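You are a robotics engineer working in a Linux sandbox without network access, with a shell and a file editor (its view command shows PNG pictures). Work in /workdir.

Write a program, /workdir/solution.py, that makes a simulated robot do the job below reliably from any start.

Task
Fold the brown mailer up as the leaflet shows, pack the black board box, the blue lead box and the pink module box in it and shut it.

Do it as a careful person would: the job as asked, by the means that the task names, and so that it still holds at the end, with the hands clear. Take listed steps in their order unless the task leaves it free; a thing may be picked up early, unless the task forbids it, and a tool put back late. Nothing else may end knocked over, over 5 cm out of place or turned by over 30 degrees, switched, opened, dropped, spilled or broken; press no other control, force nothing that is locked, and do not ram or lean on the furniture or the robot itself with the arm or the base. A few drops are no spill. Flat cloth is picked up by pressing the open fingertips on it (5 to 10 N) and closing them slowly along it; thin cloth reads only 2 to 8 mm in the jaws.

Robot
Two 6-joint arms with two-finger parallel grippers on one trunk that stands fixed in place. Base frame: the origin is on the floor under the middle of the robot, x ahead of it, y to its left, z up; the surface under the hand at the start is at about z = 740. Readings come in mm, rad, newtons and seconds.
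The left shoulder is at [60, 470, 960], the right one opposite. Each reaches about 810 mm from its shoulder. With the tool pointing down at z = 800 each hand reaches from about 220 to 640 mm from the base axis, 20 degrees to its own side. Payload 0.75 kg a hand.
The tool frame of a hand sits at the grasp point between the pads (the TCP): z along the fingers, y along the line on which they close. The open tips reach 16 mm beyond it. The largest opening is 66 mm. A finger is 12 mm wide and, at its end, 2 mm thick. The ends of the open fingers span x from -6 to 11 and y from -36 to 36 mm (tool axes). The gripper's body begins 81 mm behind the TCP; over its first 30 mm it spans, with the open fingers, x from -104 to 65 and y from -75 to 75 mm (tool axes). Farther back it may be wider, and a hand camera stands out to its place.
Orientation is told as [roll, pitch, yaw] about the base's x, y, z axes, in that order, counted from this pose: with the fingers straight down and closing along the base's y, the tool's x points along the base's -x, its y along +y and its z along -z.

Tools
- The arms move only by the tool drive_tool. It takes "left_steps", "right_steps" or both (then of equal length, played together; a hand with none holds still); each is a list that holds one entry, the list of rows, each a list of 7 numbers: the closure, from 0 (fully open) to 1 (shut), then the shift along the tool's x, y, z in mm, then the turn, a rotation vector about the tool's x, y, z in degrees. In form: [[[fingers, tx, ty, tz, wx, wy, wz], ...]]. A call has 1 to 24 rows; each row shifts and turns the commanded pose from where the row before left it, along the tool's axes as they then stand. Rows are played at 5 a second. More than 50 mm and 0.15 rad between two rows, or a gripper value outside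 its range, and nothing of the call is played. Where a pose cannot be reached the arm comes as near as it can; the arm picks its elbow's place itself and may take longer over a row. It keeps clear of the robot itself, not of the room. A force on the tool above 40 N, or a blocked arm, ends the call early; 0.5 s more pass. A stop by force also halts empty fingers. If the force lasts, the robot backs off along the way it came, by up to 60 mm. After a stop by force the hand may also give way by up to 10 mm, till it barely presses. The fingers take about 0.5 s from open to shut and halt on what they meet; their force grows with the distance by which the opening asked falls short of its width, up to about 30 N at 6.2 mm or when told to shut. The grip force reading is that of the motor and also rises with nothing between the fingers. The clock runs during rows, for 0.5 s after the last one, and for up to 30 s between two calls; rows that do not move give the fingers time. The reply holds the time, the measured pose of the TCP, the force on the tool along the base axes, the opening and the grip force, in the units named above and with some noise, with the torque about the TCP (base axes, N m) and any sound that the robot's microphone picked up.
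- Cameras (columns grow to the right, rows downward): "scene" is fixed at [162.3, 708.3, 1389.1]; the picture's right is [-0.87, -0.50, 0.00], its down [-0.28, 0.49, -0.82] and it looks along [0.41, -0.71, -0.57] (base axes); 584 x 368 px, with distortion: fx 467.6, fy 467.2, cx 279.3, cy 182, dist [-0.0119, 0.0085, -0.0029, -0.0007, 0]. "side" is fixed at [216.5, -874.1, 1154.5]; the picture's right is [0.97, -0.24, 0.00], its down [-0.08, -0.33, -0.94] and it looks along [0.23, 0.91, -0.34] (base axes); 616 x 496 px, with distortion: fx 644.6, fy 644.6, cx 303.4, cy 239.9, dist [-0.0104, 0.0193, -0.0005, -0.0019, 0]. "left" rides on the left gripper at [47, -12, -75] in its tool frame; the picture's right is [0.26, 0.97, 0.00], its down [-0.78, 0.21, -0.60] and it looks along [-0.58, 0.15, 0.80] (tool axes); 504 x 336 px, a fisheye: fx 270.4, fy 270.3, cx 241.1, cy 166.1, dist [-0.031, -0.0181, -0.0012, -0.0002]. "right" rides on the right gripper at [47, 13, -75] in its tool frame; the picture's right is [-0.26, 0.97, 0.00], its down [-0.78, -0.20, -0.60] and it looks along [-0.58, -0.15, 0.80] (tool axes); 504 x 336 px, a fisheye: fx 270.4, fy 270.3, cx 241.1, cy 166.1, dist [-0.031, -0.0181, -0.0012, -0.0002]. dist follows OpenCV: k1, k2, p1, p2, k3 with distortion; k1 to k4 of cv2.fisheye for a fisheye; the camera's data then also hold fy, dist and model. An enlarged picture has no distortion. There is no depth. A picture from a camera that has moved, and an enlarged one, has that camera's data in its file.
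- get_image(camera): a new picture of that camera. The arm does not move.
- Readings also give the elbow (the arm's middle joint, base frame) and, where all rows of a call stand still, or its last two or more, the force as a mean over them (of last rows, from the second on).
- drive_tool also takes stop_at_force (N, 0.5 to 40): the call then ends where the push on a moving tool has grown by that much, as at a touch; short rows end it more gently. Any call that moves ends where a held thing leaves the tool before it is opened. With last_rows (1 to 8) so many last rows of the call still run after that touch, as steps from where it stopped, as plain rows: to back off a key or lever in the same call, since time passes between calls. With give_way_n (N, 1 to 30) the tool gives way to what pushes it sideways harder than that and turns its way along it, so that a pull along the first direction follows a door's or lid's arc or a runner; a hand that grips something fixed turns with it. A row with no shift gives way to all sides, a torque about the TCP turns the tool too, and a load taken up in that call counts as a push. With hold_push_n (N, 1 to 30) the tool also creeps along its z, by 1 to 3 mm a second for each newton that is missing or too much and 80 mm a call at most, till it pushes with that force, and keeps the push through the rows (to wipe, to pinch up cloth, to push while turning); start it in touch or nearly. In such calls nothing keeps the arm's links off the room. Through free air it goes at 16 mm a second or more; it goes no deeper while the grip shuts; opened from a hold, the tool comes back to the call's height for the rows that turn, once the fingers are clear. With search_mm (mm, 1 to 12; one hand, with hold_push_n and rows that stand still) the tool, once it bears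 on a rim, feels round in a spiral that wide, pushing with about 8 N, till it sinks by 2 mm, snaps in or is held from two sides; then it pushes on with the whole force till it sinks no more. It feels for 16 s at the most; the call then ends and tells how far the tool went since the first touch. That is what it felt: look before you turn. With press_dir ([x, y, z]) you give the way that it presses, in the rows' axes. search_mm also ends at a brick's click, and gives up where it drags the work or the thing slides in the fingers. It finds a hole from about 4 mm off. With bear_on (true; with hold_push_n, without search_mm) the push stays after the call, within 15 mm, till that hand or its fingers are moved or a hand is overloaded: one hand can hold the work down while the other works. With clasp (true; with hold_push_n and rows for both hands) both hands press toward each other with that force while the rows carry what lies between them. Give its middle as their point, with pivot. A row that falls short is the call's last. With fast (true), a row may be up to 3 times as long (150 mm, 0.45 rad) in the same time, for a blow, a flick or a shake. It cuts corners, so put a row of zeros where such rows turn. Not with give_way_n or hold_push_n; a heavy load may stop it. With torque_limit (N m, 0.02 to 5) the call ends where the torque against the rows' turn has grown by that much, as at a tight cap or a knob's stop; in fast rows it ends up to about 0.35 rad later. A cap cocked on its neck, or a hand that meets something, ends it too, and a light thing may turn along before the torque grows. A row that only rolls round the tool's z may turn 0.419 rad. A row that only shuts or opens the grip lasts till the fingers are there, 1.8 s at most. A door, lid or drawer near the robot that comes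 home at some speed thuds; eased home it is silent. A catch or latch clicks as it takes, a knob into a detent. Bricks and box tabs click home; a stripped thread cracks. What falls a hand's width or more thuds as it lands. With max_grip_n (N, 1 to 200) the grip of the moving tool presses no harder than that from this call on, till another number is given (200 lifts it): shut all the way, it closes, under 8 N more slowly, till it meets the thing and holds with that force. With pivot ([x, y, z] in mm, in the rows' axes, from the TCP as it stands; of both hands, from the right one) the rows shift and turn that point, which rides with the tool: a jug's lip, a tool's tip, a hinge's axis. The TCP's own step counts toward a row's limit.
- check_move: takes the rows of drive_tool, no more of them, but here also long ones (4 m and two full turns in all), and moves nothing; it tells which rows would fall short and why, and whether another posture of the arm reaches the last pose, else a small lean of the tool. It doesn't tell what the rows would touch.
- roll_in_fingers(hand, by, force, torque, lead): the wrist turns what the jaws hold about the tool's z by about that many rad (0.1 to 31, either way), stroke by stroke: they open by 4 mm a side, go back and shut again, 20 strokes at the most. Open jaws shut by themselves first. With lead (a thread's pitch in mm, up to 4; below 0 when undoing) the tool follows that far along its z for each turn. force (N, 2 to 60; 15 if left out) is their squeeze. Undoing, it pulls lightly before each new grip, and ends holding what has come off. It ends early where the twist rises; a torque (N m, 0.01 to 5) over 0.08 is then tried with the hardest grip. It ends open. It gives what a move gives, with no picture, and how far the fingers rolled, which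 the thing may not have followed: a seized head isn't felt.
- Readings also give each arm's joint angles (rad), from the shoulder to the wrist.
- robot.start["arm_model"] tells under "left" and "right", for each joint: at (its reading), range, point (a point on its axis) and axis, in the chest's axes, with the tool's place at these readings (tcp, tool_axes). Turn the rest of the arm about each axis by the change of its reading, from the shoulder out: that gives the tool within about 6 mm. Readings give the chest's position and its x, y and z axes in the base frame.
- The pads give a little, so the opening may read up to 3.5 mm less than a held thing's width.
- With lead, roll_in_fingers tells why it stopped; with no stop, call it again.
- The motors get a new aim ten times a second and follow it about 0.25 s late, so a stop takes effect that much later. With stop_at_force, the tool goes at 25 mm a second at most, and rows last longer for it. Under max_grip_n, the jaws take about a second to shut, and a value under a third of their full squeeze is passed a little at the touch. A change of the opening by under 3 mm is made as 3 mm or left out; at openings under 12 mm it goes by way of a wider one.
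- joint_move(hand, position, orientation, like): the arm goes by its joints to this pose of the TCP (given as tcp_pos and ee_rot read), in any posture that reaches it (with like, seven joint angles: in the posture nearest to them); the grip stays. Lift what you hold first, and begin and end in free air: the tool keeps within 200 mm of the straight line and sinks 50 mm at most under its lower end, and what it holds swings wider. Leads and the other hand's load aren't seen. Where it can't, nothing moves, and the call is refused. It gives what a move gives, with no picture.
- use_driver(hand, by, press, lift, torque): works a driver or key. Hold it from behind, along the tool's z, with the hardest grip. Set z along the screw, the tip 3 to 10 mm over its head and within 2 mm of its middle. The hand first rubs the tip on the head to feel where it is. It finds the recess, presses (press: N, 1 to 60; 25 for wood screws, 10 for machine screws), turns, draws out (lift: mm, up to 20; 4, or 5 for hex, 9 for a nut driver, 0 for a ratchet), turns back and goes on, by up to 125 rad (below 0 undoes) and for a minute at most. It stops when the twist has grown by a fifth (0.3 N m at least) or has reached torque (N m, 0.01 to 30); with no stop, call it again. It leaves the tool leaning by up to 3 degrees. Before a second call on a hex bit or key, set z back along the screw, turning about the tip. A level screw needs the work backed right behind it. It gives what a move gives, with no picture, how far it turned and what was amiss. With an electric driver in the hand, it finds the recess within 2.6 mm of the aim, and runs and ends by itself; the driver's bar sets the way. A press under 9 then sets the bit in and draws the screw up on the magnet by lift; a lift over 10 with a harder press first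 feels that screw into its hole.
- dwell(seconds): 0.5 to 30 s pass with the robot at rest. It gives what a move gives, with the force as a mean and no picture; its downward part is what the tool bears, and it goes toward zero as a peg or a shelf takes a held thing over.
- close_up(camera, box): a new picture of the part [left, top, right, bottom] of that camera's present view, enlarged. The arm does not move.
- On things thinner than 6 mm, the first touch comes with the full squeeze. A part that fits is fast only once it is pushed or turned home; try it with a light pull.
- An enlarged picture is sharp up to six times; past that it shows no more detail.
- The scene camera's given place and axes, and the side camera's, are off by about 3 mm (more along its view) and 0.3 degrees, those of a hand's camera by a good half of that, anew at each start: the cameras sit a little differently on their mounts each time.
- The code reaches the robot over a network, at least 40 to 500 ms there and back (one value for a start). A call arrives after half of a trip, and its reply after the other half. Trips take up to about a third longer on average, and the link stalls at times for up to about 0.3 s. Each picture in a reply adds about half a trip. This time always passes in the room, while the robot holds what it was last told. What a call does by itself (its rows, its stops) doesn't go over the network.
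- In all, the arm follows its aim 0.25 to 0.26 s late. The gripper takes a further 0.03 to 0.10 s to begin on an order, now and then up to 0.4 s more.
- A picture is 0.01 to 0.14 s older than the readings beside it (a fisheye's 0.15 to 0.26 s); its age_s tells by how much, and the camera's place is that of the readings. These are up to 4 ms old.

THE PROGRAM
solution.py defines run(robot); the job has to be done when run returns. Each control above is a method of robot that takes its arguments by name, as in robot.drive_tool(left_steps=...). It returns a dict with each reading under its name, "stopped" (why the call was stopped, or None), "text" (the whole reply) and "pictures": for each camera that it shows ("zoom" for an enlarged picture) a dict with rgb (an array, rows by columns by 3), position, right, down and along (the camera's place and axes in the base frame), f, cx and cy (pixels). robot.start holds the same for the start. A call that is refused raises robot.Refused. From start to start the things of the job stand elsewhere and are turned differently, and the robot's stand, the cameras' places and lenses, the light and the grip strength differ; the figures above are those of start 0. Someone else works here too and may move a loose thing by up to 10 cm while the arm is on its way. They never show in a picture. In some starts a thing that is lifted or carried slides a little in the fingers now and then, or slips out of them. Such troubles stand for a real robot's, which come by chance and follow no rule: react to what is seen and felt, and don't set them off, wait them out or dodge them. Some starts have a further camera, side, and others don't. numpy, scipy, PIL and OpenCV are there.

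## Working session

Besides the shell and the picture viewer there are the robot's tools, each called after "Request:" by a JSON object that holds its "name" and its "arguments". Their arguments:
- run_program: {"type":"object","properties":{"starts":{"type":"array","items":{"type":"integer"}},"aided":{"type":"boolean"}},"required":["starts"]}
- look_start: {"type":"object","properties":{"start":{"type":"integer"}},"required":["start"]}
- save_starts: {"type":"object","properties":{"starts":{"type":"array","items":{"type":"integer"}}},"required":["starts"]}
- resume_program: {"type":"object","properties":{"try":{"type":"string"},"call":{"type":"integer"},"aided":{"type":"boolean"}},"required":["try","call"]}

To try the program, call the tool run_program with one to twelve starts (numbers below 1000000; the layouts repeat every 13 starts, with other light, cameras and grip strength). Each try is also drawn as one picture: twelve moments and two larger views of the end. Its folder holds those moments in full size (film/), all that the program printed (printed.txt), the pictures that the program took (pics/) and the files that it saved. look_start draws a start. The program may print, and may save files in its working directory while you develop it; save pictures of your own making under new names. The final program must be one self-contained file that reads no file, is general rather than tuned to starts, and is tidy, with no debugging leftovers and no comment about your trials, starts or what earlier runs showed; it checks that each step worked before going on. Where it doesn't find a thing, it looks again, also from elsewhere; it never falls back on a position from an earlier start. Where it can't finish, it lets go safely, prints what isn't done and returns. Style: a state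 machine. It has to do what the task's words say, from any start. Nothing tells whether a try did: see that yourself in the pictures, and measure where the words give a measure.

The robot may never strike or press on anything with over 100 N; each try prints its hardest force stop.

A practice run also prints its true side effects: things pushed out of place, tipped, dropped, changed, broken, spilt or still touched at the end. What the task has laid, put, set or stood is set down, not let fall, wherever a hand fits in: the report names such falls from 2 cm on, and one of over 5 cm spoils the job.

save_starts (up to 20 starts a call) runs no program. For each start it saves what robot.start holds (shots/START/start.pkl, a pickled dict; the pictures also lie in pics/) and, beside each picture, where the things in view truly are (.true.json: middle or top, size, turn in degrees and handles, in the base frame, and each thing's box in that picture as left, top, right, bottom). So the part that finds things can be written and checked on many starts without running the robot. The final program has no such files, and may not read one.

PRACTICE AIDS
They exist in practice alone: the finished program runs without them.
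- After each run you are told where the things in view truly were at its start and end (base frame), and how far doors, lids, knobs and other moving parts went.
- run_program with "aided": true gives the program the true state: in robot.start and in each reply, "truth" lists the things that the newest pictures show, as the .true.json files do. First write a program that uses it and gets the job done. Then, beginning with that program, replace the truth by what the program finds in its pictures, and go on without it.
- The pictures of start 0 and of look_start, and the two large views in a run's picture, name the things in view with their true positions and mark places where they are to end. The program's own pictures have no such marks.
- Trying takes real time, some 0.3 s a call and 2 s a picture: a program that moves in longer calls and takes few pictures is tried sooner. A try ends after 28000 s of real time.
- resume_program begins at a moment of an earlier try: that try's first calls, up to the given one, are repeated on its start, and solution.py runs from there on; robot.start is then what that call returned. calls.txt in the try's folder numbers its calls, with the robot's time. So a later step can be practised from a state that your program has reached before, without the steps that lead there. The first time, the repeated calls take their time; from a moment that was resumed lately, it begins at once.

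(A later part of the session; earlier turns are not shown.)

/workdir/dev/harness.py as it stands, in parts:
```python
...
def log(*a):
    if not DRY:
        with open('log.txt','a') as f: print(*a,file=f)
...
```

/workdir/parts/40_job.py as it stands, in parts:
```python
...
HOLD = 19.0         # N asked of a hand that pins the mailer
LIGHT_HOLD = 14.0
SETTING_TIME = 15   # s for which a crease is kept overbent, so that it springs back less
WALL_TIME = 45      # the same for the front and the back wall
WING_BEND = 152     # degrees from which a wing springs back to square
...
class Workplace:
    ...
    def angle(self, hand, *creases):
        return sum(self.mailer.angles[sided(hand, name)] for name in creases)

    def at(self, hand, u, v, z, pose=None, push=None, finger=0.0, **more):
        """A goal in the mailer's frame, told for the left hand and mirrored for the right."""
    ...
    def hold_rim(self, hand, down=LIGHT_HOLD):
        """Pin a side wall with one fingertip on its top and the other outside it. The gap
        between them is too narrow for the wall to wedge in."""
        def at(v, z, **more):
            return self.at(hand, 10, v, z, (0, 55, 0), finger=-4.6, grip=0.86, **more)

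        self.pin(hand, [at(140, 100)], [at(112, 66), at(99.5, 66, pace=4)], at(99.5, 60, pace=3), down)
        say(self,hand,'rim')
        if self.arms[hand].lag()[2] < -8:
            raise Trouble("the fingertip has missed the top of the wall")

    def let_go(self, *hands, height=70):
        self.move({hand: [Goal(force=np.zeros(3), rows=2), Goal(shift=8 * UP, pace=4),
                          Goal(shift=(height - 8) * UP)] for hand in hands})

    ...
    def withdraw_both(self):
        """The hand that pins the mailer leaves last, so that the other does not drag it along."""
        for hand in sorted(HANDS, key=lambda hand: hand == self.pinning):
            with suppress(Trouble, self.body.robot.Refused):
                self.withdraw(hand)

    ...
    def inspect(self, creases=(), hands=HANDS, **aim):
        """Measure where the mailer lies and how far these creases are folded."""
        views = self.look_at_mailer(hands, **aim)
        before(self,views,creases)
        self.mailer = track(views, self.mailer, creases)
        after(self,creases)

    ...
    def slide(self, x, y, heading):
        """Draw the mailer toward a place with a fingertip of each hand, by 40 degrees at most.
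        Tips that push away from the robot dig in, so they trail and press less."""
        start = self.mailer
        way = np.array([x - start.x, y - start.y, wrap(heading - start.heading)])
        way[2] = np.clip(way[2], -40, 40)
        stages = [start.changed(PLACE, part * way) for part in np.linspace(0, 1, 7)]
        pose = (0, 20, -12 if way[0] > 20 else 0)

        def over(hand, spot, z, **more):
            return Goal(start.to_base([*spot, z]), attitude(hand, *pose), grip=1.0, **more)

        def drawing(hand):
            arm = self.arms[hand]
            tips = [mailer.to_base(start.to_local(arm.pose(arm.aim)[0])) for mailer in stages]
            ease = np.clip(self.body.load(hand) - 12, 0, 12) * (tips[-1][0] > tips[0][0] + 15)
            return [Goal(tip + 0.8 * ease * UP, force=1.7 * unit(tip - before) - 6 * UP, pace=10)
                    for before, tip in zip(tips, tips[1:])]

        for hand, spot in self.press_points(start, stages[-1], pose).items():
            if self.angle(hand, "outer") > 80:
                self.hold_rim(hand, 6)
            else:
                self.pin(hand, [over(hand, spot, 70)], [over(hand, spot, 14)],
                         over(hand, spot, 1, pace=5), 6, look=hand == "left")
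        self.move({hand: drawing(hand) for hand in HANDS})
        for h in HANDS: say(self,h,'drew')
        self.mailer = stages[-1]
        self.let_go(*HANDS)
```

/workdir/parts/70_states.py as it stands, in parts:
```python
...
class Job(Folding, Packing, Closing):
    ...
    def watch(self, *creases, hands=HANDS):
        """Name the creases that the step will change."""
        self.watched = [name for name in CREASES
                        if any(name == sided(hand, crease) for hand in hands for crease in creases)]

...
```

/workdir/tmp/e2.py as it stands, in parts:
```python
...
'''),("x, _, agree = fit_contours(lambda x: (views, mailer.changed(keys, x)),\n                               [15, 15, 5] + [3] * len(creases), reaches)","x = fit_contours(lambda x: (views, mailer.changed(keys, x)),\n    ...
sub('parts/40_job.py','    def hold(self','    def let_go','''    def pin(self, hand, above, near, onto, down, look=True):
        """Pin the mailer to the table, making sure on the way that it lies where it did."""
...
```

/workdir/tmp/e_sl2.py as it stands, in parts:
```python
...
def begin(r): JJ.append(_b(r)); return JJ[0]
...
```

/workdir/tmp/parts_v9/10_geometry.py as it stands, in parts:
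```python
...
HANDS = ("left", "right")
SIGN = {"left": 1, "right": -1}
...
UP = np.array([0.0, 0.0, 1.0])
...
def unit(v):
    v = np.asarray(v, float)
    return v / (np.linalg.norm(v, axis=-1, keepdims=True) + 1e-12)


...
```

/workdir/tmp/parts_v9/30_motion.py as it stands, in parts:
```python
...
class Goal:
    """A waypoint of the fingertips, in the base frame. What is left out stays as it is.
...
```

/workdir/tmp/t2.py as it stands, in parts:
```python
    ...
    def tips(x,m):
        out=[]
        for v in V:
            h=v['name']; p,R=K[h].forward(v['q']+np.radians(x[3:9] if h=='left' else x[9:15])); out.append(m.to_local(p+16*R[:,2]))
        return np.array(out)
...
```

```bash
cd /workdir && grep "drew" runs/099_start125/log.txt | cut -c1-110; echo; grep -h -A1 "drew r" runs/09[06]*/log.txt | grep -v "^--" | cut -c1-100 | head -24
```

```text
     drew l [-12.  100.8  58.2] lag [-5.4 -1.9  2. ] F [ 4.7 -1.6  4.4] gap 10.0
     drew r [ -12.3 -104.3   57.2] lag [ 2.7 -2.9  1. ] F [4.6 0.  8.8] gap 10.3
     drew l [-13.7 104.   58.6] lag [-4.6  2.7  2.4] F [ 5.1 -0.7  4.9] gap 8.8
     drew r [ -12.1 -105.3   56.9] lag [ 3.5 -2.4  0.7] F [6.3 1.7 8.7] gap 9.8
     drew l [-16.7 100.1  59.1] lag [-9.1 -1.   2.8] F [ 3.1 -0.1  4.8] gap 9.1
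     drew r [ -10.4 -105.2   58. ] lag [ 4.  -2.1  1.8] F [ 4.8  0.3 10.4] gap 8.8

     drew r [ -65.2 -106.7    3.2] lag [ 1.3 -1.1  2.2] F [ 4.  -2.2  3.4] gap 0.0
LOOK 123 333 -30 2.5 err 5.4 -2.2 -0.5 |
     drew r [  58.3 -192.6    3.2] lag [ 3.  -6.2 -3.3] F [-3.9 -1.5  4.2] gap 0.0
LOOK 241 394 -26 1.4 err 6.4 -3.1 -0.6 |
     drew r [ -16.7 -185.9    3.1] lag [ 3.2 -1.   2.1] F [ 4.6 -1.2  4.1] gap 0.0
LOOK 310 402 -24 0.9 err 6.1 -3.0 -0.1 |
     drew r [-110.9 -155.2    3.5] lag [ 3.  -4.   2.5] F [ 3.7 -3.2  3.8] gap 0.0
LOOK 149 343 -26 4.9 err -5.0 1.1 -0.1 |
     drew r [ -24.5 -187.9    4. ] lag [ 4.7 -0.6  3. ] F [ 4.1 -1.   4.9] gap 0.0
LOOK 175 335 -21 0.9 err -4.6 1.2 -0.1 |
     drew r [  51.8 -194.     2.8] lag [ 2.2 -0.   1.8] F [-8.8 -1.6 13.3] gap 0.0
LOOK 300 395 -22 -0.0 err -4.2 1.5 -0.0 |
     drew r [ -16.7 -191.7    3.2] lag [5.6 0.2 2.2] F [ 6.7 -0.8  4.5] gap 0.0
LOOK 368 403 -20 1.4 err -4.5 1.0 0.4 |
     drew r [ -45.7 -134.6    4.4] lag [ 2.7 -0.5  3.4] F [ 3.7 -1.6  3.9] gap 0.0
LOOK 174 334 -27 1.3 err 5.3 -3.6 -0.7 |
     drew r [  56.2 -190.9    4.9] lag [ 2.9 -4.5 -3.7] F [-3.3 -1.3  4.4] gap 0.0
LOOK 298 386 -24 -1.9 err 5.3 -4.2 0.1 |
     drew r [  17.  -190.9    4.2] lag [-1.1 -0.6 -1.6] F [-4.  -3.   5.5] gap 0.0
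LOOK 327 395 -24 -1.2 err 5.7 -4.7 -0.2 |
     drew r [ -18.3 -189.1    3.9] lag [ 5.2 -3.1  2.9] F [ 5.5 -1.6  5.8] gap 0.0
LOOK 393 403 -24 1.2 err 5.5 -4.6 -0.8 |
     drew r [-108.9 -157.6    4.1] lag [ 4.9 -6.   3.1] F [ 4.7 -2.5  5.7] gap 0.0
LOOK 148 339 -26 6.4 err -4.5 1.1 0.4 |
```

```bash
cd /workdir && cat dev/ed.py | head -12; python3 - <<'E'
def rep(p,*pairs):
    s=open(p).read()
    for a,b in pairs:
        assert s.count(a)==1,(a,s.count(a)); s=s.replace(a,b)
    open(p,'w').write(s)
rep('parts/40_job.py',("""The gap
        between them is too narrow for the wall to wedge in.\"\"\"""","""The outer
        one is led against the wall, which sets the other right.\"\"\""""),
("[at(112, 66), at(99.5, 66, pace=4)], at(99.5, 60, pace=3), down)","[at(112, 65), at(96, 65, pace=4)], at(96, 60, pace=3), down)"),
("""        Tips that push away from the robot dig in, so they trail and press less.\"\"\"""",
"""        Tips that push away from the robot dig in, so they trail and press less. Side walls
        that both stand are also clasped.\"\"\""""),
("""        pose = (0, 20, -12 if way[0] > 20 else 0)
""","""        pose = (0, 20, -12 if way[0] > 20 else 0)
        clasp = CLASP * (min(self.angle(hand, "outer") for hand in HANDS) > 80)
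"""),
("""            return [Goal(tip + 0.8 * ease * UP, force=1.7 * unit(tip - before) - 6 * UP, pace=10)
                    for before, tip in zip(tips, tips[1:])]
""","""            return [Goal(tip + 0.8 * ease * UP, pace=10,
                         force=1.7 * unit(tip - before) + stage.axes @ [0, -SIGN[hand] * clasp, -6])
                    for before, tip, stage in zip(tips, tips[1:], stages[1:])]
"""),("LIGHT_HOLD = 14.0\n","LIGHT_HOLD = 14.0\nCLASP = 5.0\n"))
E
cat > tmp/s_exp.py <<'E'
def run(robot):
    j=begin(robot); j.watch()
    def rim():
        try:
            j.hold_rim('left'); j.body.robot.get_image(camera='side'); m=j.body.robot.truth.get('brown mailer'); log('  rim true',m and (m['centre'],m['tilt'])); j.let_go('left')
        except Trouble as e: log('TROUBLE',e); j.withdraw_both()
        j.inspect()
    for to in ((398,-20,0),(440,10,10),(398,-20,0),(360,-70,-10),(398,-20,0)):
        log('MARK',to)
        try: j.slide(*to)
        except Trouble as e: log('TROUBLE',e); j.withdraw_both()
        j.inspect()
        if to[0]==398: rim()
E
python3 dev/mk.py 096_start125 lid1 < tmp/s_exp.py
```

```text
def rep(p,*pairs):
    s=open(p).read()
    for a,b in pairs:
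        assert a in s,a; s=s.replace(a,b)
    open(p,'w').write(s)
def sub(p,a,b,new):
    s=open(p).read(); i=s.index(a); k=s.index(b,i) if b else len(s); open(p,'w').write(s[:i]+new+s[k:])
096_start125 call 854
```

Request:
{"name": "resume_program", "arguments": {"try": "096_start125", "call": 854, "aided": true}}

```text
start 125: the program ran to its end; ended at 2013 s after 251 calls; force stops 1, the hardest at 44 N; side effects: none; picture: runs/100_start125/film.png
truly, at the start (base frame, mm): brown mailer middle [357.0, -28.0, 741.0], turned -60.0 degrees; black board box middle [362.0, -307.0, 749.0], turned -28.0 degrees; brown mailer inside top [360.0, -26.0, 743.0], turned -60.0 degrees; blue lead box middle [461.0, 249.0, 750.0], turned -11.0 degrees; pink module box middle [526.0, -339.0, 757.0], turned 49.0 degrees; brown mailer left back ear middle [366.0, 122.0, 741.0], turned to 0.0 degrees (shut 90.0, open 0.0); brown mailer left outer wall middle [290.0, 86.0, 741.0], turned to -0.0 degrees (shut 90.0, open 0.0); brown mailer left wall top middle [273.0, 114.0, 741.0], turned to 0.0 degrees (shut 90.0, open 0.0); brown mailer right inner wall middle [456.0, -198.0, 741.0], turned to 0.0 degrees (shut 90.0, open 0.0); brown mailer left inner wall middle [257.0, 142.0, 741.0], turned to 0.0 degrees (shut 90.0, open 0.0); brown mailer left lid wing middle [446.0, 156.0, 741.0], turned to 0.0 degrees (shut 90.0, open 0.0); brown mailer back wall middle [431.0, 15.0, 741.0], turned to -0.0 degrees (shut 90.0, open 0.0); brown mailer right wall top middle [440.0, -170.0, 741.0], turned to 0.0 degrees (shut 90.0, open 0.0); brown mailer left front ear middle [221.0, 37.0, 741.0], turned to -0.0 degrees (shut 90.0, open 0.0); brown mailer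 right front ear middle [347.0, -178.0, 741.0], turned to -0.0 degrees (shut 90.0, open 0.0); brown mailer lid middle [503.0, 58.0, 741.0], turned to -0.0 degrees (shut 90.0, open 0.0)
truly, at the end (base frame, mm): brown mailer middle [323.0, 305.0, 741.0], turned -86.0 degrees; black board box middle [342.0, 237.0, 752.0], turned 4.0 degrees; brown mailer inside top [327.0, 305.0, 743.0], turned -86.0 degrees; blue lead box middle [336.0, 327.0, 753.0], turned 5.0 degrees; pink module box middle [340.0, 283.0, 760.0], turned -176.0 degrees; brown mailer right lid wing middle [369.0, 217.0, 856.0], turned to 93.5 degrees (shut 90.0, open 0.0); brown mailer tuck flap middle [386.0, 310.0, 935.0], turned to -0.0 degrees (shut 90.0, open 0.0); brown mailer right wall top middle [331.0, 205.0, 799.0], turned to 91.0 degrees (shut 90.0, open 0.0); brown mailer right front ear middle [299.0, 203.0, 769.0], turned to 89.5 degrees (shut 90.0, open 0.0); brown mailer lid middle [383.0, 309.0, 854.0], turned to -1.7 degrees (shut 90.0, open 0.0); brown mailer right inner wall middle [331.0, 209.0, 771.0], turned to 88.3 degrees (shut 90.0, open 0.0); brown mailer right outer wall middle [331.0, 202.0, 771.0], turned to 89.5 degrees (shut 90.0, open 0.0); brown mailer front wall middle [267.0, 301.0, 770.0], turned to 90.0 degrees (shut 90.0, open 0.0); brown mailer left lid wing middle [355.0, 399.0, 856.0], turned to 92.0 degrees (shut 90.0, open 0.0); brown mailer back wall middle [380.0, 309.0, 771.0], turned to 89.2 degrees (shut 90.0, open 0.0); brown mailer left inner wall middle [315.0, 413.0, 799.0], turned to 63.7 degrees (shut 90.0, open 0.0)
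truly, parts that move: brown mailer left back ear turns from 90 (shut) to 0 (open) degrees: 0 at the start, 0 to 97 on the way, 88.4 at the end; brown mailer left outer wall turns from 90 (shut) to 0 (open) degrees: -0 at the start, -0 to 90.5 on the way, 48.1 at the end; brown mailer left wall top turns from 90 (shut) to 0 (open) degrees: 0 at the start, 0 to 94.3 on the way, 55.6 at the end; brown mailer right inner wall turns from 90 (shut) to 0 (open) degrees: 0 at the start, 0 to 88.3 on the way, 88.3 at the end; brown mailer left inner wall turns from 90 (shut) to 0 (open) degrees: 0 at the start, 0 to 98.7 on the way, 63.7 at the end; brown mailer left lid wing turns from 90 (shut) to 0 (open) degrees: 0 at the start, 0 to 153.3 on the way, 92 at the end; brown mailer back wall turns from 90 (shut) to 0 (open) degrees: -0 at the start, -0 to 89.7 on the way, 89.2 at the end; brown mailer right wall top turns from 90 (shut) to 0 (open) degrees: 0 at the start, 0 to 93.9 on the way, 91 at the end
```

Request:
{"name": "resume_program", "arguments": {"try": "096_start113", "call": 877, "aided": true}}

```text
start 113: the program ran to its end; ended at 1849 s after 222 calls; force stops 0; side effects: none; picture: runs/101_start113/film.png
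truly, at the start (base frame, mm): brown mailer middle [344.0, -70.0, 741.0], turned -77.0 degrees; black board box middle [659.0, -226.0, 749.0], turned -8.0 degrees; brown mailer inside top [348.0, -69.0, 743.0], turned -77.0 degrees; blue lead box middle [543.0, 303.0, 750.0], turned -94.0 degrees; pink module box middle [414.0, -323.0, 757.0], turned 179.0 degrees; brown mailer right outer wall middle [373.0, -199.0, 741.0], turned to -0.0 degrees (shut 90.0, open 0.0); brown mailer right wall top middle [380.0, -231.0, 741.0], turned to 0.0 degrees (shut 90.0, open 0.0); brown mailer right inner wall middle [387.0, -262.0, 741.0], turned to 0.0 degrees (shut 90.0, open 0.0); brown mailer left wall top middle [308.0, 91.0, 741.0], turned to 0.0 degrees (shut 90.0, open 0.0); brown mailer left inner wall middle [301.0, 122.0, 741.0], turned to 0.0 degrees (shut 90.0, open 0.0); brown mailer right front ear middle [289.0, -210.0, 741.0], turned to -0.0 degrees (shut 90.0, open 0.0); brown mailer left outer wall middle [315.0, 60.0, 741.0], turned to -0.0 degrees (shut 90.0, open 0.0); brown mailer left back ear middle [399.0, 71.0, 741.0], turned to 0.0 degrees (shut 90.0, open 0.0); brown mailer right back ear middle [453.0, -173.0, 741.0], turned to 0.0 degrees (shut 90.0, open 0.0); brown mailer left front ear middle [235.0, 34.0, 741.0], turned to -0.0 degrees (shut 90.0, open 0.0); brown mailer front wall middle [261.0, -88.0, 741.0], turned to 0.0 degrees (shut 90.0, open 0.0)
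truly, at the end (base frame, mm): brown mailer middle [410.0, -12.0, 741.0], turned -88.0 degrees; black board box middle [417.0, -66.0, 752.0], turned 5.0 degrees; brown mailer inside top [414.0, -12.0, 743.0], turned -88.0 degrees; blue lead box middle [414.0, 43.0, 753.0], turned 180.0 degrees; pink module box middle [417.0, -10.0, 760.0], turned 4.0 degrees; brown mailer left lid wing middle [445.0, 80.0, 856.0], turned to 93.6 degrees (shut 90.0, open 0.0); brown mailer right lid wing middle [451.0, -102.0, 856.0], turned to 91.1 degrees (shut 90.0, open 0.0); brown mailer right wall top middle [414.0, -112.0, 799.0], turned to 92.5 degrees (shut 90.0, open 0.0); brown mailer left wall top middle [406.0, 88.0, 799.0], turned to 92.5 degrees (shut 90.0, open 0.0); brown mailer left front ear middle [374.0, 87.0, 769.0], turned to 89.5 degrees (shut 90.0, open 0.0); brown mailer tuck flap middle [472.0, -10.0, 935.0], turned to 0.1 degrees (shut 90.0, open 0.0); brown mailer right outer wall middle [414.0, -116.0, 771.0], turned to 89.5 degrees (shut 90.0, open 0.0); brown mailer right inner wall middle [413.0, -109.0, 771.0], turned to 86.7 degrees (shut 90.0, open 0.0); brown mailer left outer wall middle [406.0, 91.0, 771.0], turned to 89.5 degrees (shut 90.0, open 0.0); brown mailer left inner wall middle [406.0, 84.0, 771.0], turned to 86.7 degrees (shut 90.0, open 0.0); brown mailer front wall middle [353.0, -14.0, 770.0], turned to 89.6 degrees (shut 90.0, open 0.0)
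truly, parts that move: brown mailer right outer wall turns from 90 (shut) to 0 (open) degrees: -0 at the start, -0 to 89.5 on the way, 89.5 at the end; brown mailer right wall top turns from 90 (shut) to 0 (open) degrees: 0 at the start, 0 to 92.5 on the way, 92.5 at the end; brown mailer right inner wall turns from 90 (shut) to 0 (open) degrees: 0 at the start, 0 to 86.7 on the way, 86.7 at the end; brown mailer left wall top turns from 90 (shut) to 0 (open) degrees: 0 at the start, 0 to 92.6 on the way, 92.5 at the end; brown mailer left inner wall turns from 90 (shut) to 0 (open) degrees: 0 at the start, 0 to 86.7 on the way, 86.7 at the end; brown mailer right front ear turns from 90 (shut) to 0 (open) degrees: -0 at the start, -0 to 89.5 on the way, 89.5 at the end; brown mailer left outer wall turns from 90 (shut) to 0 (open) degrees: -0 at the start, -0 to 89.5 on the way, 89.5 at the end; brown mailer left back ear turns from 90 (shut) to 0 (open) degrees: 0 at the start, 0 to 0 on the way, 0 at the end
```

```bash
cd /workdir && grep "^MARK\|^LOOK\|rim\|TROUB\|drew\|  !" runs/100_start125/log.txt | cut -c1-120
```

```text
MARK (398, -20, 0)
     rim l [  9.  100.2  57.6] lag [-1.   1.5  1.4] F [-0.1  1.3 10.4] gap 10.4
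     rim r [  17.5 -104.4   56.3] lag [ 7.5 -5.8  0.1] F [-2.1 -3.3 17.1] gap 11.1
     drew l [-5.5 94.8 57.7] lag [-5.8  0.7  1.5] F [ 5.3 10.1  5. ] gap 10.1
     drew r [   1.1 -109.3   56.6] lag [ 9.9 -6.3  0.4] F [ 6.3 -8.3  6.7] gap 10.5
LOOK 892 400 -18 0.4 err -4.9 1.1 0.4 | LFE=90 LI=87 RI=86
     rim l [ 11.4 103.4  56.5] lag [1.4 4.7 0.3] F [ 0.1 -1.5 19.8] gap 11.7
  rim true ([406.0, -25.0, 744.0], 1)
LOOK 915 403 -26 0.2 err -4.4 1.0 0.2 | LFE=90 RI=86
MARK (440, 10, 10)
     rim l [10.8 99.4 58.3] lag [0.8 0.8 2.1] F [-1.7 -0.3  9.7] gap 10.8
     rim r [  12.3 -101.8   56.1] lag [ 2.3 -3.1 -0.2] F [-6.  -4.7 17.5] gap 11.4
     drew l [ 37.9 142.3  57.2] lag [7.3 7.5 1. ] F [-1.2  9.9  8.3] gap 11.1
     drew r [ 63.  -59.5  55.8] lag [-1.2  0.1 -4.9] F [ -7.2 -16.6  14.1] gap 11.4
LOOK 953 441 13 6.7 err -5.4 1.5 -0.3 | LFE=90 RI=87
MARK (398, -20, 0)
     rim l [12.8 98.1 65.1] lag [ 2.9 -0.6  8.9] F [-0.5  0.2 15.4] gap 7.8
     rim r [  19.4 -110.4   54.5] lag [  9.4 -11.8  -1.7] F [-3.7 -4.9 16.7] gap 11.1
     drew l [-30.5  68.6  65.9] lag [-5.8  0.1  9.7] F [ 2.6 10.6  7.2] gap 9.8
     drew r [ -32.1 -139.7   55.4] lag [ 15.8 -12.3  -0.8] F [ 7.7 -8.6  6.5] gap 9.4
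LOOK 991 310 98 8.2 err -4.3 0.9 0.2 | LFE=90 RW=94
     rim l [  8.5 102.1  54.6] lag [-1.5  3.5 -1.6] F [-0.6  0.5 13.8] gap 11.8
  rim true ([317.0, 90.0, 741.0], 0)
LOOK 1015 313 90 8.0 err -5.5 1.6 -0.0 | LFE=90 RW=94
MARK (360, -70, -10)
     rim l [10.2 94.8 64.9] lag [ 0.2 -3.9  8.7] F [-3.3  2.1 16.6] gap 7.2
     rim r [  12.9 -110.1   36.7] lag [  2.9 -11.5 -19.5] F [-0.5 -2.6  1.3] gap 8.5
TROUBLE the fingertip has missed the top of the wall
LOOK 1059 246 161 12.6 err -6.4 -4.3 -1.4 | LFE=90 LI=98 LR=81 LW=108 RW=94
MARK (398, -20, 0)
TROUBLE the mailer has been moved
   ! 1068 ["left hand out of reach, approached as far as the arm can: row 1 (row 1: the arm would meet the robot's body;
LOOK 1080 348 264 29.2 err -6.7 0.5 0.2 | LFE=89 LI=61 LO=68 LR=57 RW=94
   ! 1090 ['stopped in row 4 (left hand): the force on the tool passed its limit at 44 N (the readings are from after th
TROUBLE the arm was stopped: stopped in row 4 (left hand): the force on the tool passed its limit at 44 N (the readings 
   ! 1094 ["left hand out of reach, approached as far as the arm can: row 3 (row 3: the arm would meet the robot's body;
LOOK 1105 318 306 4.2 err -5.1 1.4 0.2 | LI=64 LO=48 LR=56 RW=94
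```

```bash
cd /workdir && ls parts dev tmp | head -120 && wc -l parts/* && diff -r parts tmp/parts_v9
```

```text
dev:
base0.py
blank.py
build.py
clr.py
dry.py
ed.py
harness.py
kin.py
last.sh
lastlook.py
lg.sh
lib1.py
matplotlib_free.py
mk.py
mont.py
opt.py
sw.sh
sweep.py
three.py
vl.py

parts:
10_geometry.py
20_vision.py
22_track.py
25_items.py
30_motion.py
40_job.py
50_walls.py
60_pack.py
70_states.py

tmp:
0070c00left.png
0070c01left.png
0070c02left.png
0070c03left.png
0070c04left.png
0070c05left.png
0070c06left.png
0070c07left.png
0070c08left.png
0070c09left.png
0070c10left.png
0070c11left.png
0070c12right.png
0070c13right.png
0070c14right.png
0070c15right.png
0070c16right.png
0070c17right.png
0070c18right.png
0070c19right.png
0070c20right.png
0070c21right.png
0070c22right.png
0070c23right.png
0074c00left.png
0074c01left.png
0074c02left.png
0074c03left.png
0074c04left.png
0074c05left.png
0074c06left.png
0074c07left.png
0074c08left.png
0074c09left.png
0074c10left.png
0074c11left.png
0074c12right.png
0074c13right.png
0074c14right.png
0074c15right.png
0074c16right.png
0074c17right.png
0074c18right.png
0074c19right.png
0074c20right.png
0074c21right.png
0074c22right.png
0074c23right.png
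a.png
c.py
cal.py
cen.py
d0.txt
d1.txt
d10.txt
d11.txt
d12.txt
d2.txt
d3.txt
d4.txt
d5.txt
d6.txt
d7.txt
d8.txt
d9.txt
dry.txt
e.py
e1.py
e2.py
e_flap.py
e_flap2.py
e_sl.py
e_sl2.py
e_walls.py
ears.py
exp.py
final.py
final_v7.py
final_v8.py
final_v9.py
fitK.py
front.py
front2.py
full.py
g.py
geo.py
   264 parts/10_geometry.py
   229 parts/20_vision.py
   105 parts/22_track.py
   112 parts/25_items.py
   246 parts/30_motion.py
   318 parts/40_job.py
   280 parts/50_walls.py
   301 parts/60_pack.py
   245 parts/70_states.py
  2100 total
diff -r parts/40_job.py tmp/parts_v9/40_job.py
7d6
< CLASP = 5.0
10d8
< WING_BEND = 152     # degrees from which a wing springs back to square
85,86c83
<         """Pin a side wall with one fingertip on its top and the other outside it. The outer
<         one is led against the wall, which sets the other right."""
---
>         """Pin a side wall with one fingertip on its top and the other outside it."""
88c85
<             return self.at(hand, 10, v, z, (0, 55, 0), finger=-4.6, grip=0.86, **more)
---
>             return self.at(hand, 10, v, z, (0, 55, 0), finger=-6.5, grip=0.8, **more)
90,93c87
<         self.pin(hand, [at(140, 100)], [at(112, 65), at(96, 65, pace=4)], at(96, 60, pace=3), down)
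<         say(self,hand,'rim')
<         if self.arms[hand].lag()[2] < -8:
<             raise Trouble("the fingertip has missed the top of the wall")
---
>         self.pin(hand, [at(140, 100)], [at(112, 66), at(99.5, 66, pace=4)], at(99.5, 60, pace=3), down)
289,290c283
<         Tips that push away from the robot dig in, so they trail and press less. Side walls
<         that both stand are also clasped."""
---
>         Tips that push away from the robot dig in, so they trail and press less."""
296d288
<         clasp = CLASP * (min(self.angle(hand, "outer") for hand in HANDS) > 80)
305,307c297,298
<             return [Goal(tip + 0.8 * ease * UP, pace=10,
<                          force=1.7 * unit(tip - before) + stage.axes @ [0, -SIGN[hand] * clasp, -6])
<                     for before, tip, stage in zip(tips, tips[1:], stages[1:])]
---
>             return [Goal(tip + 0.8 * ease * UP, force=1.7 * unit(tip - before) - 6 * UP, pace=10)
>                     for before, tip in zip(tips, tips[1:])]
diff -r parts/60_pack.py tmp/parts_v9/60_pack.py
221c221
<     def fold_wing(self, hand, bend):
---
>     def fold_wing(self, hand):
237c237
<                           for a in np.linspace(start, bend, 28)]})
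---
>                           for a in np.linspace(start, 152, 28)]})
290,291d289
<                 if self.arms["right"].lag()[2] > 7:
<                     raise Trouble("the lid is held up")
diff -r parts/70_states.py tmp/parts_v9/70_states.py
80d79
<         """A wing that stands short of square would land on the side wall."""
83c82
<                 if self.angle(hand, "wing") < 87 + self.tried("lid") - self.tried("wing", hand):
---
>                 if self.angle(hand, "wing") < 82 - self.tried("wing", hand):
210c209
<         self.fold_wing(hand, WING_BEND + 4 * (self.tried("wing", hand) - 1))
---
>         self.fold_wing(hand)
222d220
<         self.watch("lid", "tuck", "wing")
224c222
<         self.inspect(["lid", "tuck"])
---
>         self.inspect(self.watched)
```

```bash
cd /workdir && cat parts/40_job* && cat tmp/s_exp.py
```

```text
# ---------------------------------------------------------------- the job

HOLD = 19.0         # N asked of a hand that pins the mailer
LIGHT_HOLD = 14.0
CLASP = 5.0
SETTING_TIME = 15   # s for which a crease is kept overbent, so that it springs back less
WALL_TIME = 45      # the same for the front and the back wall
WING_BEND = 152     # degrees from which a wing springs back to square
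MIDDLE_U = 4.0      # the middle of the room that the tuck flap leaves
GRIP_OFFSET = 6.0   # a box is held this far off its middle, to keep the hand from the lid
OVERVIEW = ((-30, 260, 250), (-160, 160, 280))      # places of a hand's camera, from the mailer
FLAP_VIEWS = {"target": (0, 150, 30), "eyes": ((-40, 330, 230), (-150, 200, 230))}
LID_VIEWS = {"target": (30, 0, 110), "eyes": ((-40, 250, 320), (-130, 170, 330))}
BACK_WALL_PLACE, BOX_PLACE = (330, -20), (398, -20)     # where the arms reach the work best
PACKING = {"black": -40, "blue": 42, "pink": 1.5}       # the order, and the places across the floor
TABLE_VIEWS = [((260, 300, 1060), (440, 340, TABLE)), ((360, 260, 1060), (600, 240, TABLE)),
               ((290, 400, 1040), (360, 420, TABLE)), ((330, 170, 1070), (420, 40, TABLE)),
               ((420, 380, 1040), (600, 380, TABLE)), ((420, 170, 1090), (620, 60, TABLE))]
TABLE_MAP = table_grid(10)
WORK_AREA = {"right": -365, "left": 275}     # the hands sweep low between these y
LIFT_STEPS = np.r_[6.5:20:0.75, 20:40:1.25]


class Workplace:
    """What is known of the things on the table, and the moves and looks that all steps share."""

    def __init__(self, robot):
        self.body = Body(robot)
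        self.arms, self.move = self.body.arms, self.body.move
        self.eyes = Eyes(robot, self.body)
        self.mailer, self.items, self.held = None, dict.fromkeys(SIZES), None
        self.bare, self.pinning = np.zeros(TABLE_MAP.shape[:2], bool), None

    def angle(self, hand, *creases):
        return sum(self.mailer.angles[sided(hand, name)] for name in creases)

    def at(self, hand, u, v, z, pose=None, push=None, finger=0.0, **more):
        """A goal in the mailer's frame, told for the left hand and mirrored for the right."""
        s, m = SIGN[hand], self.mailer
        if pose is not None:
            more["axes"] = m.axes @ attitude(hand, *pose)
        if push is not None:
            more["force"] = m.axes @ (np.array(push, float) * [1, s, 1])
        return Goal(m.to_base([u, s * v, z]), finger=s * finger, **more)

    def on(self, hand, panel, point, angles, pose=None, push=None, ride=False, **more):
        """A goal at a point of a panel, told in the flat blank, for the creases at these angles.
        The push turns with the panel; the pose does so with ride."""
        s = SIGN[hand]
        folded = self.mailer.supposing({sided(hand, name): a for name, a in angles.items()})
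        rot, shift = folded.frames()[sided(hand, panel)]
        goal = self.at(hand, 0, 0, 0, pose, **more)
        goal.point = rot @ (np.array(point, float) * [1, s, 1]) + shift
        if ride:
            goal.axes = rot @ attitude(hand, *pose)
        if push is not None:
            goal.force = rot @ (np.array(push, float) * [1, s, 1])
        return goal

    def place_of(self, hand, finger=0.0):
        """Where the fingertips are, in the terms of at()."""
        tip, axes = self.arms[hand].pose()
        return self.mailer.to_local(tip + SIGN[hand] * finger * axes[:, 1]) * [1, SIGN[hand], 1]

    def pin(self, hand, above, near, onto, down, look=True):
        """Pin the mailer to the table, making sure on the way that it lies where it did."""
        self.move({hand: above})
        if look:
            self.glance()
        self.move({hand: near}, settle=True)
        self.move({hand: [onto, Goal(force=-down * UP, rows=2)]})
        self.pinning = hand
        if look:
            self.glance()

    def hold(self, hand, u, v, pose, back=0, down=HOLD, look=True):
        """Pin a flat panel with the shut fingertips."""
        self.pin(hand, [self.at(hand, u - back, v, 75, pose, grip=1.0)],
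                 [self.at(hand, u - back, v, 20), self.at(hand, u, v, 16)],
                 self.at(hand, u, v, 4, pace=6), down, look)

    def hold_rim(self, hand, down=LIGHT_HOLD):
        """Pin a side wall with one fingertip on its top and the other outside it. The outer
        one is led against the wall, which sets the other right."""
        def at(v, z, **more):
            return self.at(hand, 10, v, z, (0, 55, 0), finger=-4.6, grip=0.86, **more)

        self.pin(hand, [at(140, 100)], [at(112, 65), at(96, 65, pace=4)], at(96, 60, pace=3), down)
        say(self,hand,'rim')
        if self.arms[hand].lag()[2] < -8:
            raise Trouble("the fingertip has missed the top of the wall")

    def let_go(self, *hands, height=70):
        self.move({hand: [Goal(force=np.zeros(3), rows=2), Goal(shift=8 * UP, pace=4),
                          Goal(shift=(height - 8) * UP)] for hand in hands})

    def reach_in(self, hand, u, v, pose, back=10, down=HOLD):
        """Pin the floor between the standing walls."""
        self.move({hand: [self.gate(hand, grip=1.0), self.at(hand, u - back - 10, v + 20, 125, pose)]})
        self.hold(hand, u, v, pose, back, down)

    def reach_out(self, hand):
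        v = self.place_of(hand)[1]
        self.move({hand: [Goal(force=np.zeros(3), rows=2), Goal(shift=10 * UP, pace=5),
                          self.at(hand, -5, v, 30), self.at(hand, -20, v + 10, 125),
                          self.at(hand, -60, 210, 140), self.at(hand, -60, 210, 140, (0, 10, 0, 60))]})

    def withdraw(self, hand):
        """Take a hand back from whatever it touches. It keeps a box that it holds."""
        arm, gap = self.arms[hand], self.body.gap(hand)
        carrying = self.held is not None and self.held.hand == hand
        grip = None if carrying or gap < 1 else max(0.0, 1 - (gap + 14) / 66)
        self.move({hand: [Goal(force=np.zeros(3), rows=3), Goal(grip=grip, rows=3)]},
                  **({} if carrying else {"max_grip_n": 200}))
        tip, axes = arm.pose(arm.aim)
        if not carrying and self.mailer and np.linalg.norm(tip - self.mailer.origin) < 320:
            with suppress(Trouble):
                self.move({hand: [Goal(shift=8 * UP, pace=4), Goal(shift=-60 * axes[:, 2], pace=15)]})
        self.move({hand: [Goal(shift=max(0, TABLE + 130 - arm.pose()[0][2]) * UP, pace=20)]})
        if self.mailer and self.mailer.angles["back"] > 30:
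            self.move({hand: [self.aside(hand)]})

    def withdraw_both(self):
        """The hand that pins the mailer leaves last, so that the other does not drag it along."""
        for hand in sorted(HANDS, key=lambda hand: hand == self.pinning):
            with suppress(Trouble, self.body.robot.Refused):
                self.withdraw(hand)

    def aside(self, hand):
        """A place beside the box from which the way to all others is free."""
        return self.at(hand, -50, 230, 130)

    def gate(self, hand, **more):
        """The place from which a hand goes into the box, with its slim side to the lid."""
        return self.at(hand, -60, 210, 130, (0, 15, 10, 190), **more)

    def wait(self, seconds):
        for left in range(seconds, 0, -30):
            self.body.robot.dwell(seconds=min(left, 30))

    def brace(self, hand, push, rows=4, down=HOLD):
        """The goal for the holding hand that answers this push of the working hand."""
        force = self.mailer.axes @ (np.array(push, float) * [1, SIGN[hand], 1])
        return {OTHER[hand]: [Goal(force=-down * UP - force, rows=rows)]}

    def meet_edge(self, hand, u, v, push):
        """Push the outer finger along the table against the edge of a flat flap, firmly enough
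        to lift that edge by friction. Gives the height at which the fingertip reads there.
        It comes aslant, since a tip that is pushed away from the shoulder digs in."""
        def at(z, off=0, **more):
            return self.at(hand, u + 0.8 * off, v + off, z, finger=JAW, **more)

        self.move({hand: [at(70, 10, pose=(0, 8), grip=0.0), at(13, 10)]}, settle=True)
        self.move({hand: [at(-3, 10, pace=5, push=(0, 0, -2)), Goal(rows=2)]})
        level = self.place_of(hand, JAW)[2]
        self.move({hand: [at(level - 1, push=(0, -push, -2.5), rows=7), Goal(rows=3)],
                   **self.brace(hand, (0, -0.85 * push, 0), rows=8)})
        say(self,hand,f'met {level:.1f}',JAW)
        felt = np.clip(self.place_of(hand, JAW)[1] - v - 3, -8, 1)
        self.mailer = self.mailer.changed(PLACE, SIGN[hand] * felt * self.mailer.axes[:2, 1])
        self.move({hand: [at(level - 1, rows=3),
                          *(at(level + rise, push=(0, -push, 0), rows=6) for rise in (1, 3, 5))]})
        return level

    # ------------------------------------------------------------ looking

    def viewpoint(self, hand, eye, target):
        """The goal that puts a hand's camera at eye, with the target just off the fingertips."""
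        x, y, z = np.subtract(target, eye)
        lean = np.degrees(np.arctan2(-SIGN[hand] * y, -z))
        axes = attitude(hand, 0, lean, np.degrees(np.arctan2(x, np.hypot(y, z))) - 19)
        return Goal(eye + axes @ [-47, 0, 91], axes, grip=0.0, force=np.zeros(3))

    def look_at_mailer(self, hands=HANDS, target=(20, 0, 30), eyes=OVERVIEW):
        """Pictures from these hands, each from several places, and from the fixed cameras."""
        origin = np.clip(self.mailer.origin, [340, -70, TABLE], [420, 30, TABLE])
        views = []
        for eye in eyes:
            self.move({hand: [self.viewpoint(hand, origin + np.multiply(eye, [1, SIGN[hand], 1]),
                                             self.mailer.to_base(np.multiply(target, [1, SIGN[hand], 1]))),
                              Goal(rows=2)] for hand in hands})
            views += self.eyes.look(*hands)
        return views + self.eyes.look(*self.eyes.fixed, middle=self.mailer.to_base([30, 0, 60]))

    def inspect(self, creases=(), hands=HANDS, **aim):
        """Measure where the mailer lies and how far these creases are folded."""
        views = self.look_at_mailer(hands, **aim)
        before(self,views,creases)
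        self.mailer = track(views, self.mailer, creases)
        after(self,creases)

    def glance(self):
        """Make sure, without moving a hand, that the mailer lies where it was last seen."""
        views = self.eyes.look(*HANDS, *self.eyes.fixed, middle=self.mailer.to_base([30, 0, 60]))
        note(self,'GLANCE',views=views)
        if has_moved(views, self.mailer):
            raise Trouble("the mailer has been moved")

    def survey(self):
        """Find the blank, and learn from it where the hands and cameras truly are."""
        first = [self.eyes.shoot(name) for name in self.eyes.nudges]
        self.eyes.learn_colours(first)
        blank, _ = find_blank(first)
        x, y = np.clip([blank.x, blank.y], [330, -70], [380, 30])
        views = []
        for dx, dy, z, *pose in ((-30, 150, 160, 30, 30, -15), (0, 140, 120, 0, 20, 0),
                                 (-40, 150, 170, -25, 0, -8), (20, 150, 110, -55, 0, 15),
                                 (50, 190, 140, -85, 0, 0), (-50, 175, 165, -72, 0, 5),
                                 (-40, 170, 190, 0, 35, 0)):
            self.move({hand: [Goal(np.array([x + dx, y + s * dy, TABLE + z]),
                                   attitude(hand, *pose), grip=0.0), Goal(rows=2)]
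                       for hand, s in SIGN.items()})
            views += [self.eyes.shoot(hand) for hand in HANDS]
        views += [self.eyes.shoot(name, blank.to_base([70, 0, 0])) for name in self.eyes.fixed]
        self.eyes.learn_colours(views)
        blank, score = find_blank(views)
        mailer, agree = self.eyes.calibrate(views, blank)
        if score < 0.55 or agree < 800:
            raise Trouble("the flat mailer is not to be seen")
        if any(has_moved(list(map(self.eyes.placed, part)), mailer) for part in (first, views[-4:])):
            raise Trouble("the mailer has been moved")
        self.mailer = mailer
        note(self, 'survey', score, agree, [np.degrees(a.offsets) for a in self.arms.values()], views=views)

    def lost(self):
        return [name for name, item in self.items.items() if not item]

    def is_inside(self, item, margin=0):
        return (np.abs(self.mailer.to_local(item.centre)[:2]) - [WALL_U, WALL_V] < margin).all()

    def look_into_tray(self, hand):
        """Look for the lost boxes from over the folded mailer's floor."""
        self.move({hand: [self.gate(hand, grip=0.0)]})
        for v in (45, 15):
            self.move({hand: [self.at(hand, -6, v, 110, (0, 0, 16, 180)), Goal(rows=2)]})
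            views = self.eyes.look(hand); note(self,'inbox',self.lost(),views=views)
            self.items.update({name: find_in_tray(views, self.mailer, name) for name in self.lost()})
        self.move({hand: [self.gate(hand)]})

    def find_items(self):
        """Look from one place after another till the lost boxes are found."""
        for hand in HANDS:
            if self.lost() and min(self.angle(side, "outer") for side in HANDS) > 80:
                self.look_into_tray(hand)
        for eye, target in TABLE_VIEWS:
            if not self.lost():
                return
            self.move({hand: [self.viewpoint(hand, np.multiply(eye, [1, s, 1]),
                                             np.multiply(target, [1, s, 1])), Goal(rows=2)]
                       for hand, s in SIGN.items()})
            views = self.eyes.look(*HANDS, *self.eyes.fixed)
            note(self,'table',views=views)
            for cam in views:
                self.bare = self.bare | is_table(sample(cam["colours"], project(cam, TABLE_MAP)))
            self.items.update({name: find_item(views, name) for name in self.lost()})
        if self.lost():
            raise Trouble(f"the {self.lost()[0]} box is not to be seen")

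    # ------------------------------------------------------------ sliding

    def press_points(self, start, end, pose):
        """Two places of the mailer, far apart, that the hands reach all along a slide: on the
        top of a side wall that stands, else on flat card."""
        rims = {hand: (10, s * 99.5) for hand, s in SIGN.items() if self.angle(hand, "outer") > 80}
        spots = [(0, s * v) for v in (195, 145) for hand, s in SIGN.items() if hand not in rims]
        if max(start.angles.values()) < 10:
            spots += [(u, s * v) for u, v in ((-80, 70), (85, 70), (170, 60), (240, 45))
                      for s in (1, -1)]

        def fits(hand, spot):
            tips = [mailer.to_base([*spot, CARD]) for mailer in (start, end)]
            return all(tip[0] > 250 and self.arms[hand].spare_reach(
                tip + 70 * UP, attitude(hand, *pose)) > 5 for tip in tips)

        def width(pair):
            return min((m.axes[:2, :2] @ np.subtract(*pair))[1] for m in (start, end))

        lefts, rights = ([rims[hand]] if hand in rims else [spot for spot in spots if fits(hand, spot)]
                         for hand in HANDS)
        pairs = [(a, b) for a in lefts for b in rights]
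        if not pairs or max(map(width, pairs)) < 130:
            raise Trouble("the mailer lies out of reach")
        return dict(zip(HANDS, max(pairs, key=width)))

    def slide(self, x, y, heading):
        """Draw the mailer toward a place with a fingertip of each hand, by 40 degrees at most.
        Tips that push away from the robot dig in, so they trail and press less. Side walls
        that both stand are also clasped."""
        start = self.mailer
        way = np.array([x - start.x, y - start.y, wrap(heading - start.heading)])
        way[2] = np.clip(way[2], -40, 40)
        stages = [start.changed(PLACE, part * way) for part in np.linspace(0, 1, 7)]
        pose = (0, 20, -12 if way[0] > 20 else 0)
        clasp = CLASP * (min(self.angle(hand, "outer") for hand in HANDS) > 80)

        def over(hand, spot, z, **more):
            return Goal(start.to_base([*spot, z]), attitude(hand, *pose), grip=1.0, **more)

        def drawing(hand):
            arm = self.arms[hand]
            tips = [mailer.to_base(start.to_local(arm.pose(arm.aim)[0])) for mailer in stages]
            ease = np.clip(self.body.load(hand) - 12, 0, 12) * (tips[-1][0] > tips[0][0] + 15)
            return [Goal(tip + 0.8 * ease * UP, pace=10,
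                         force=1.7 * unit(tip - before) + stage.axes @ [0, -SIGN[hand] * clasp, -6])
                    for before, tip, stage in zip(tips, tips[1:], stages[1:])]

        for hand, spot in self.press_points(start, stages[-1], pose).items():
            if self.angle(hand, "outer") > 80:
                self.hold_rim(hand, 6)
            else:
                self.pin(hand, [over(hand, spot, 70)], [over(hand, spot, 14)],
                         over(hand, spot, 1, pace=5), 6, look=hand == "left")
        self.move({hand: drawing(hand) for hand in HANDS})
        for h in HANDS: say(self,h,'drew')
        self.mailer = stages[-1]
        self.let_go(*HANDS)
def run(robot):
    j=begin(robot); j.watch()
    def rim():
        try:
            j.hold_rim('left'); j.body.robot.get_image(camera='side'); m=j.body.robot.truth.get('brown mailer'); log('  rim true',m and (m['centre'],m['tilt'])); j.let_go('left')
        except Trouble as e: log('TROUBLE',e); j.withdraw_both()
        j.inspect()
    for to in ((398,-20,0),(440,10,10),(398,-20,0),(360,-70,-10),(398,-20,0)):
        log('MARK',to)
        try: j.slide(*to)
        except Trouble as e: log('TROUBLE',e); j.withdraw_both()
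        j.inspect()
        if to[0]==398: rim()
```

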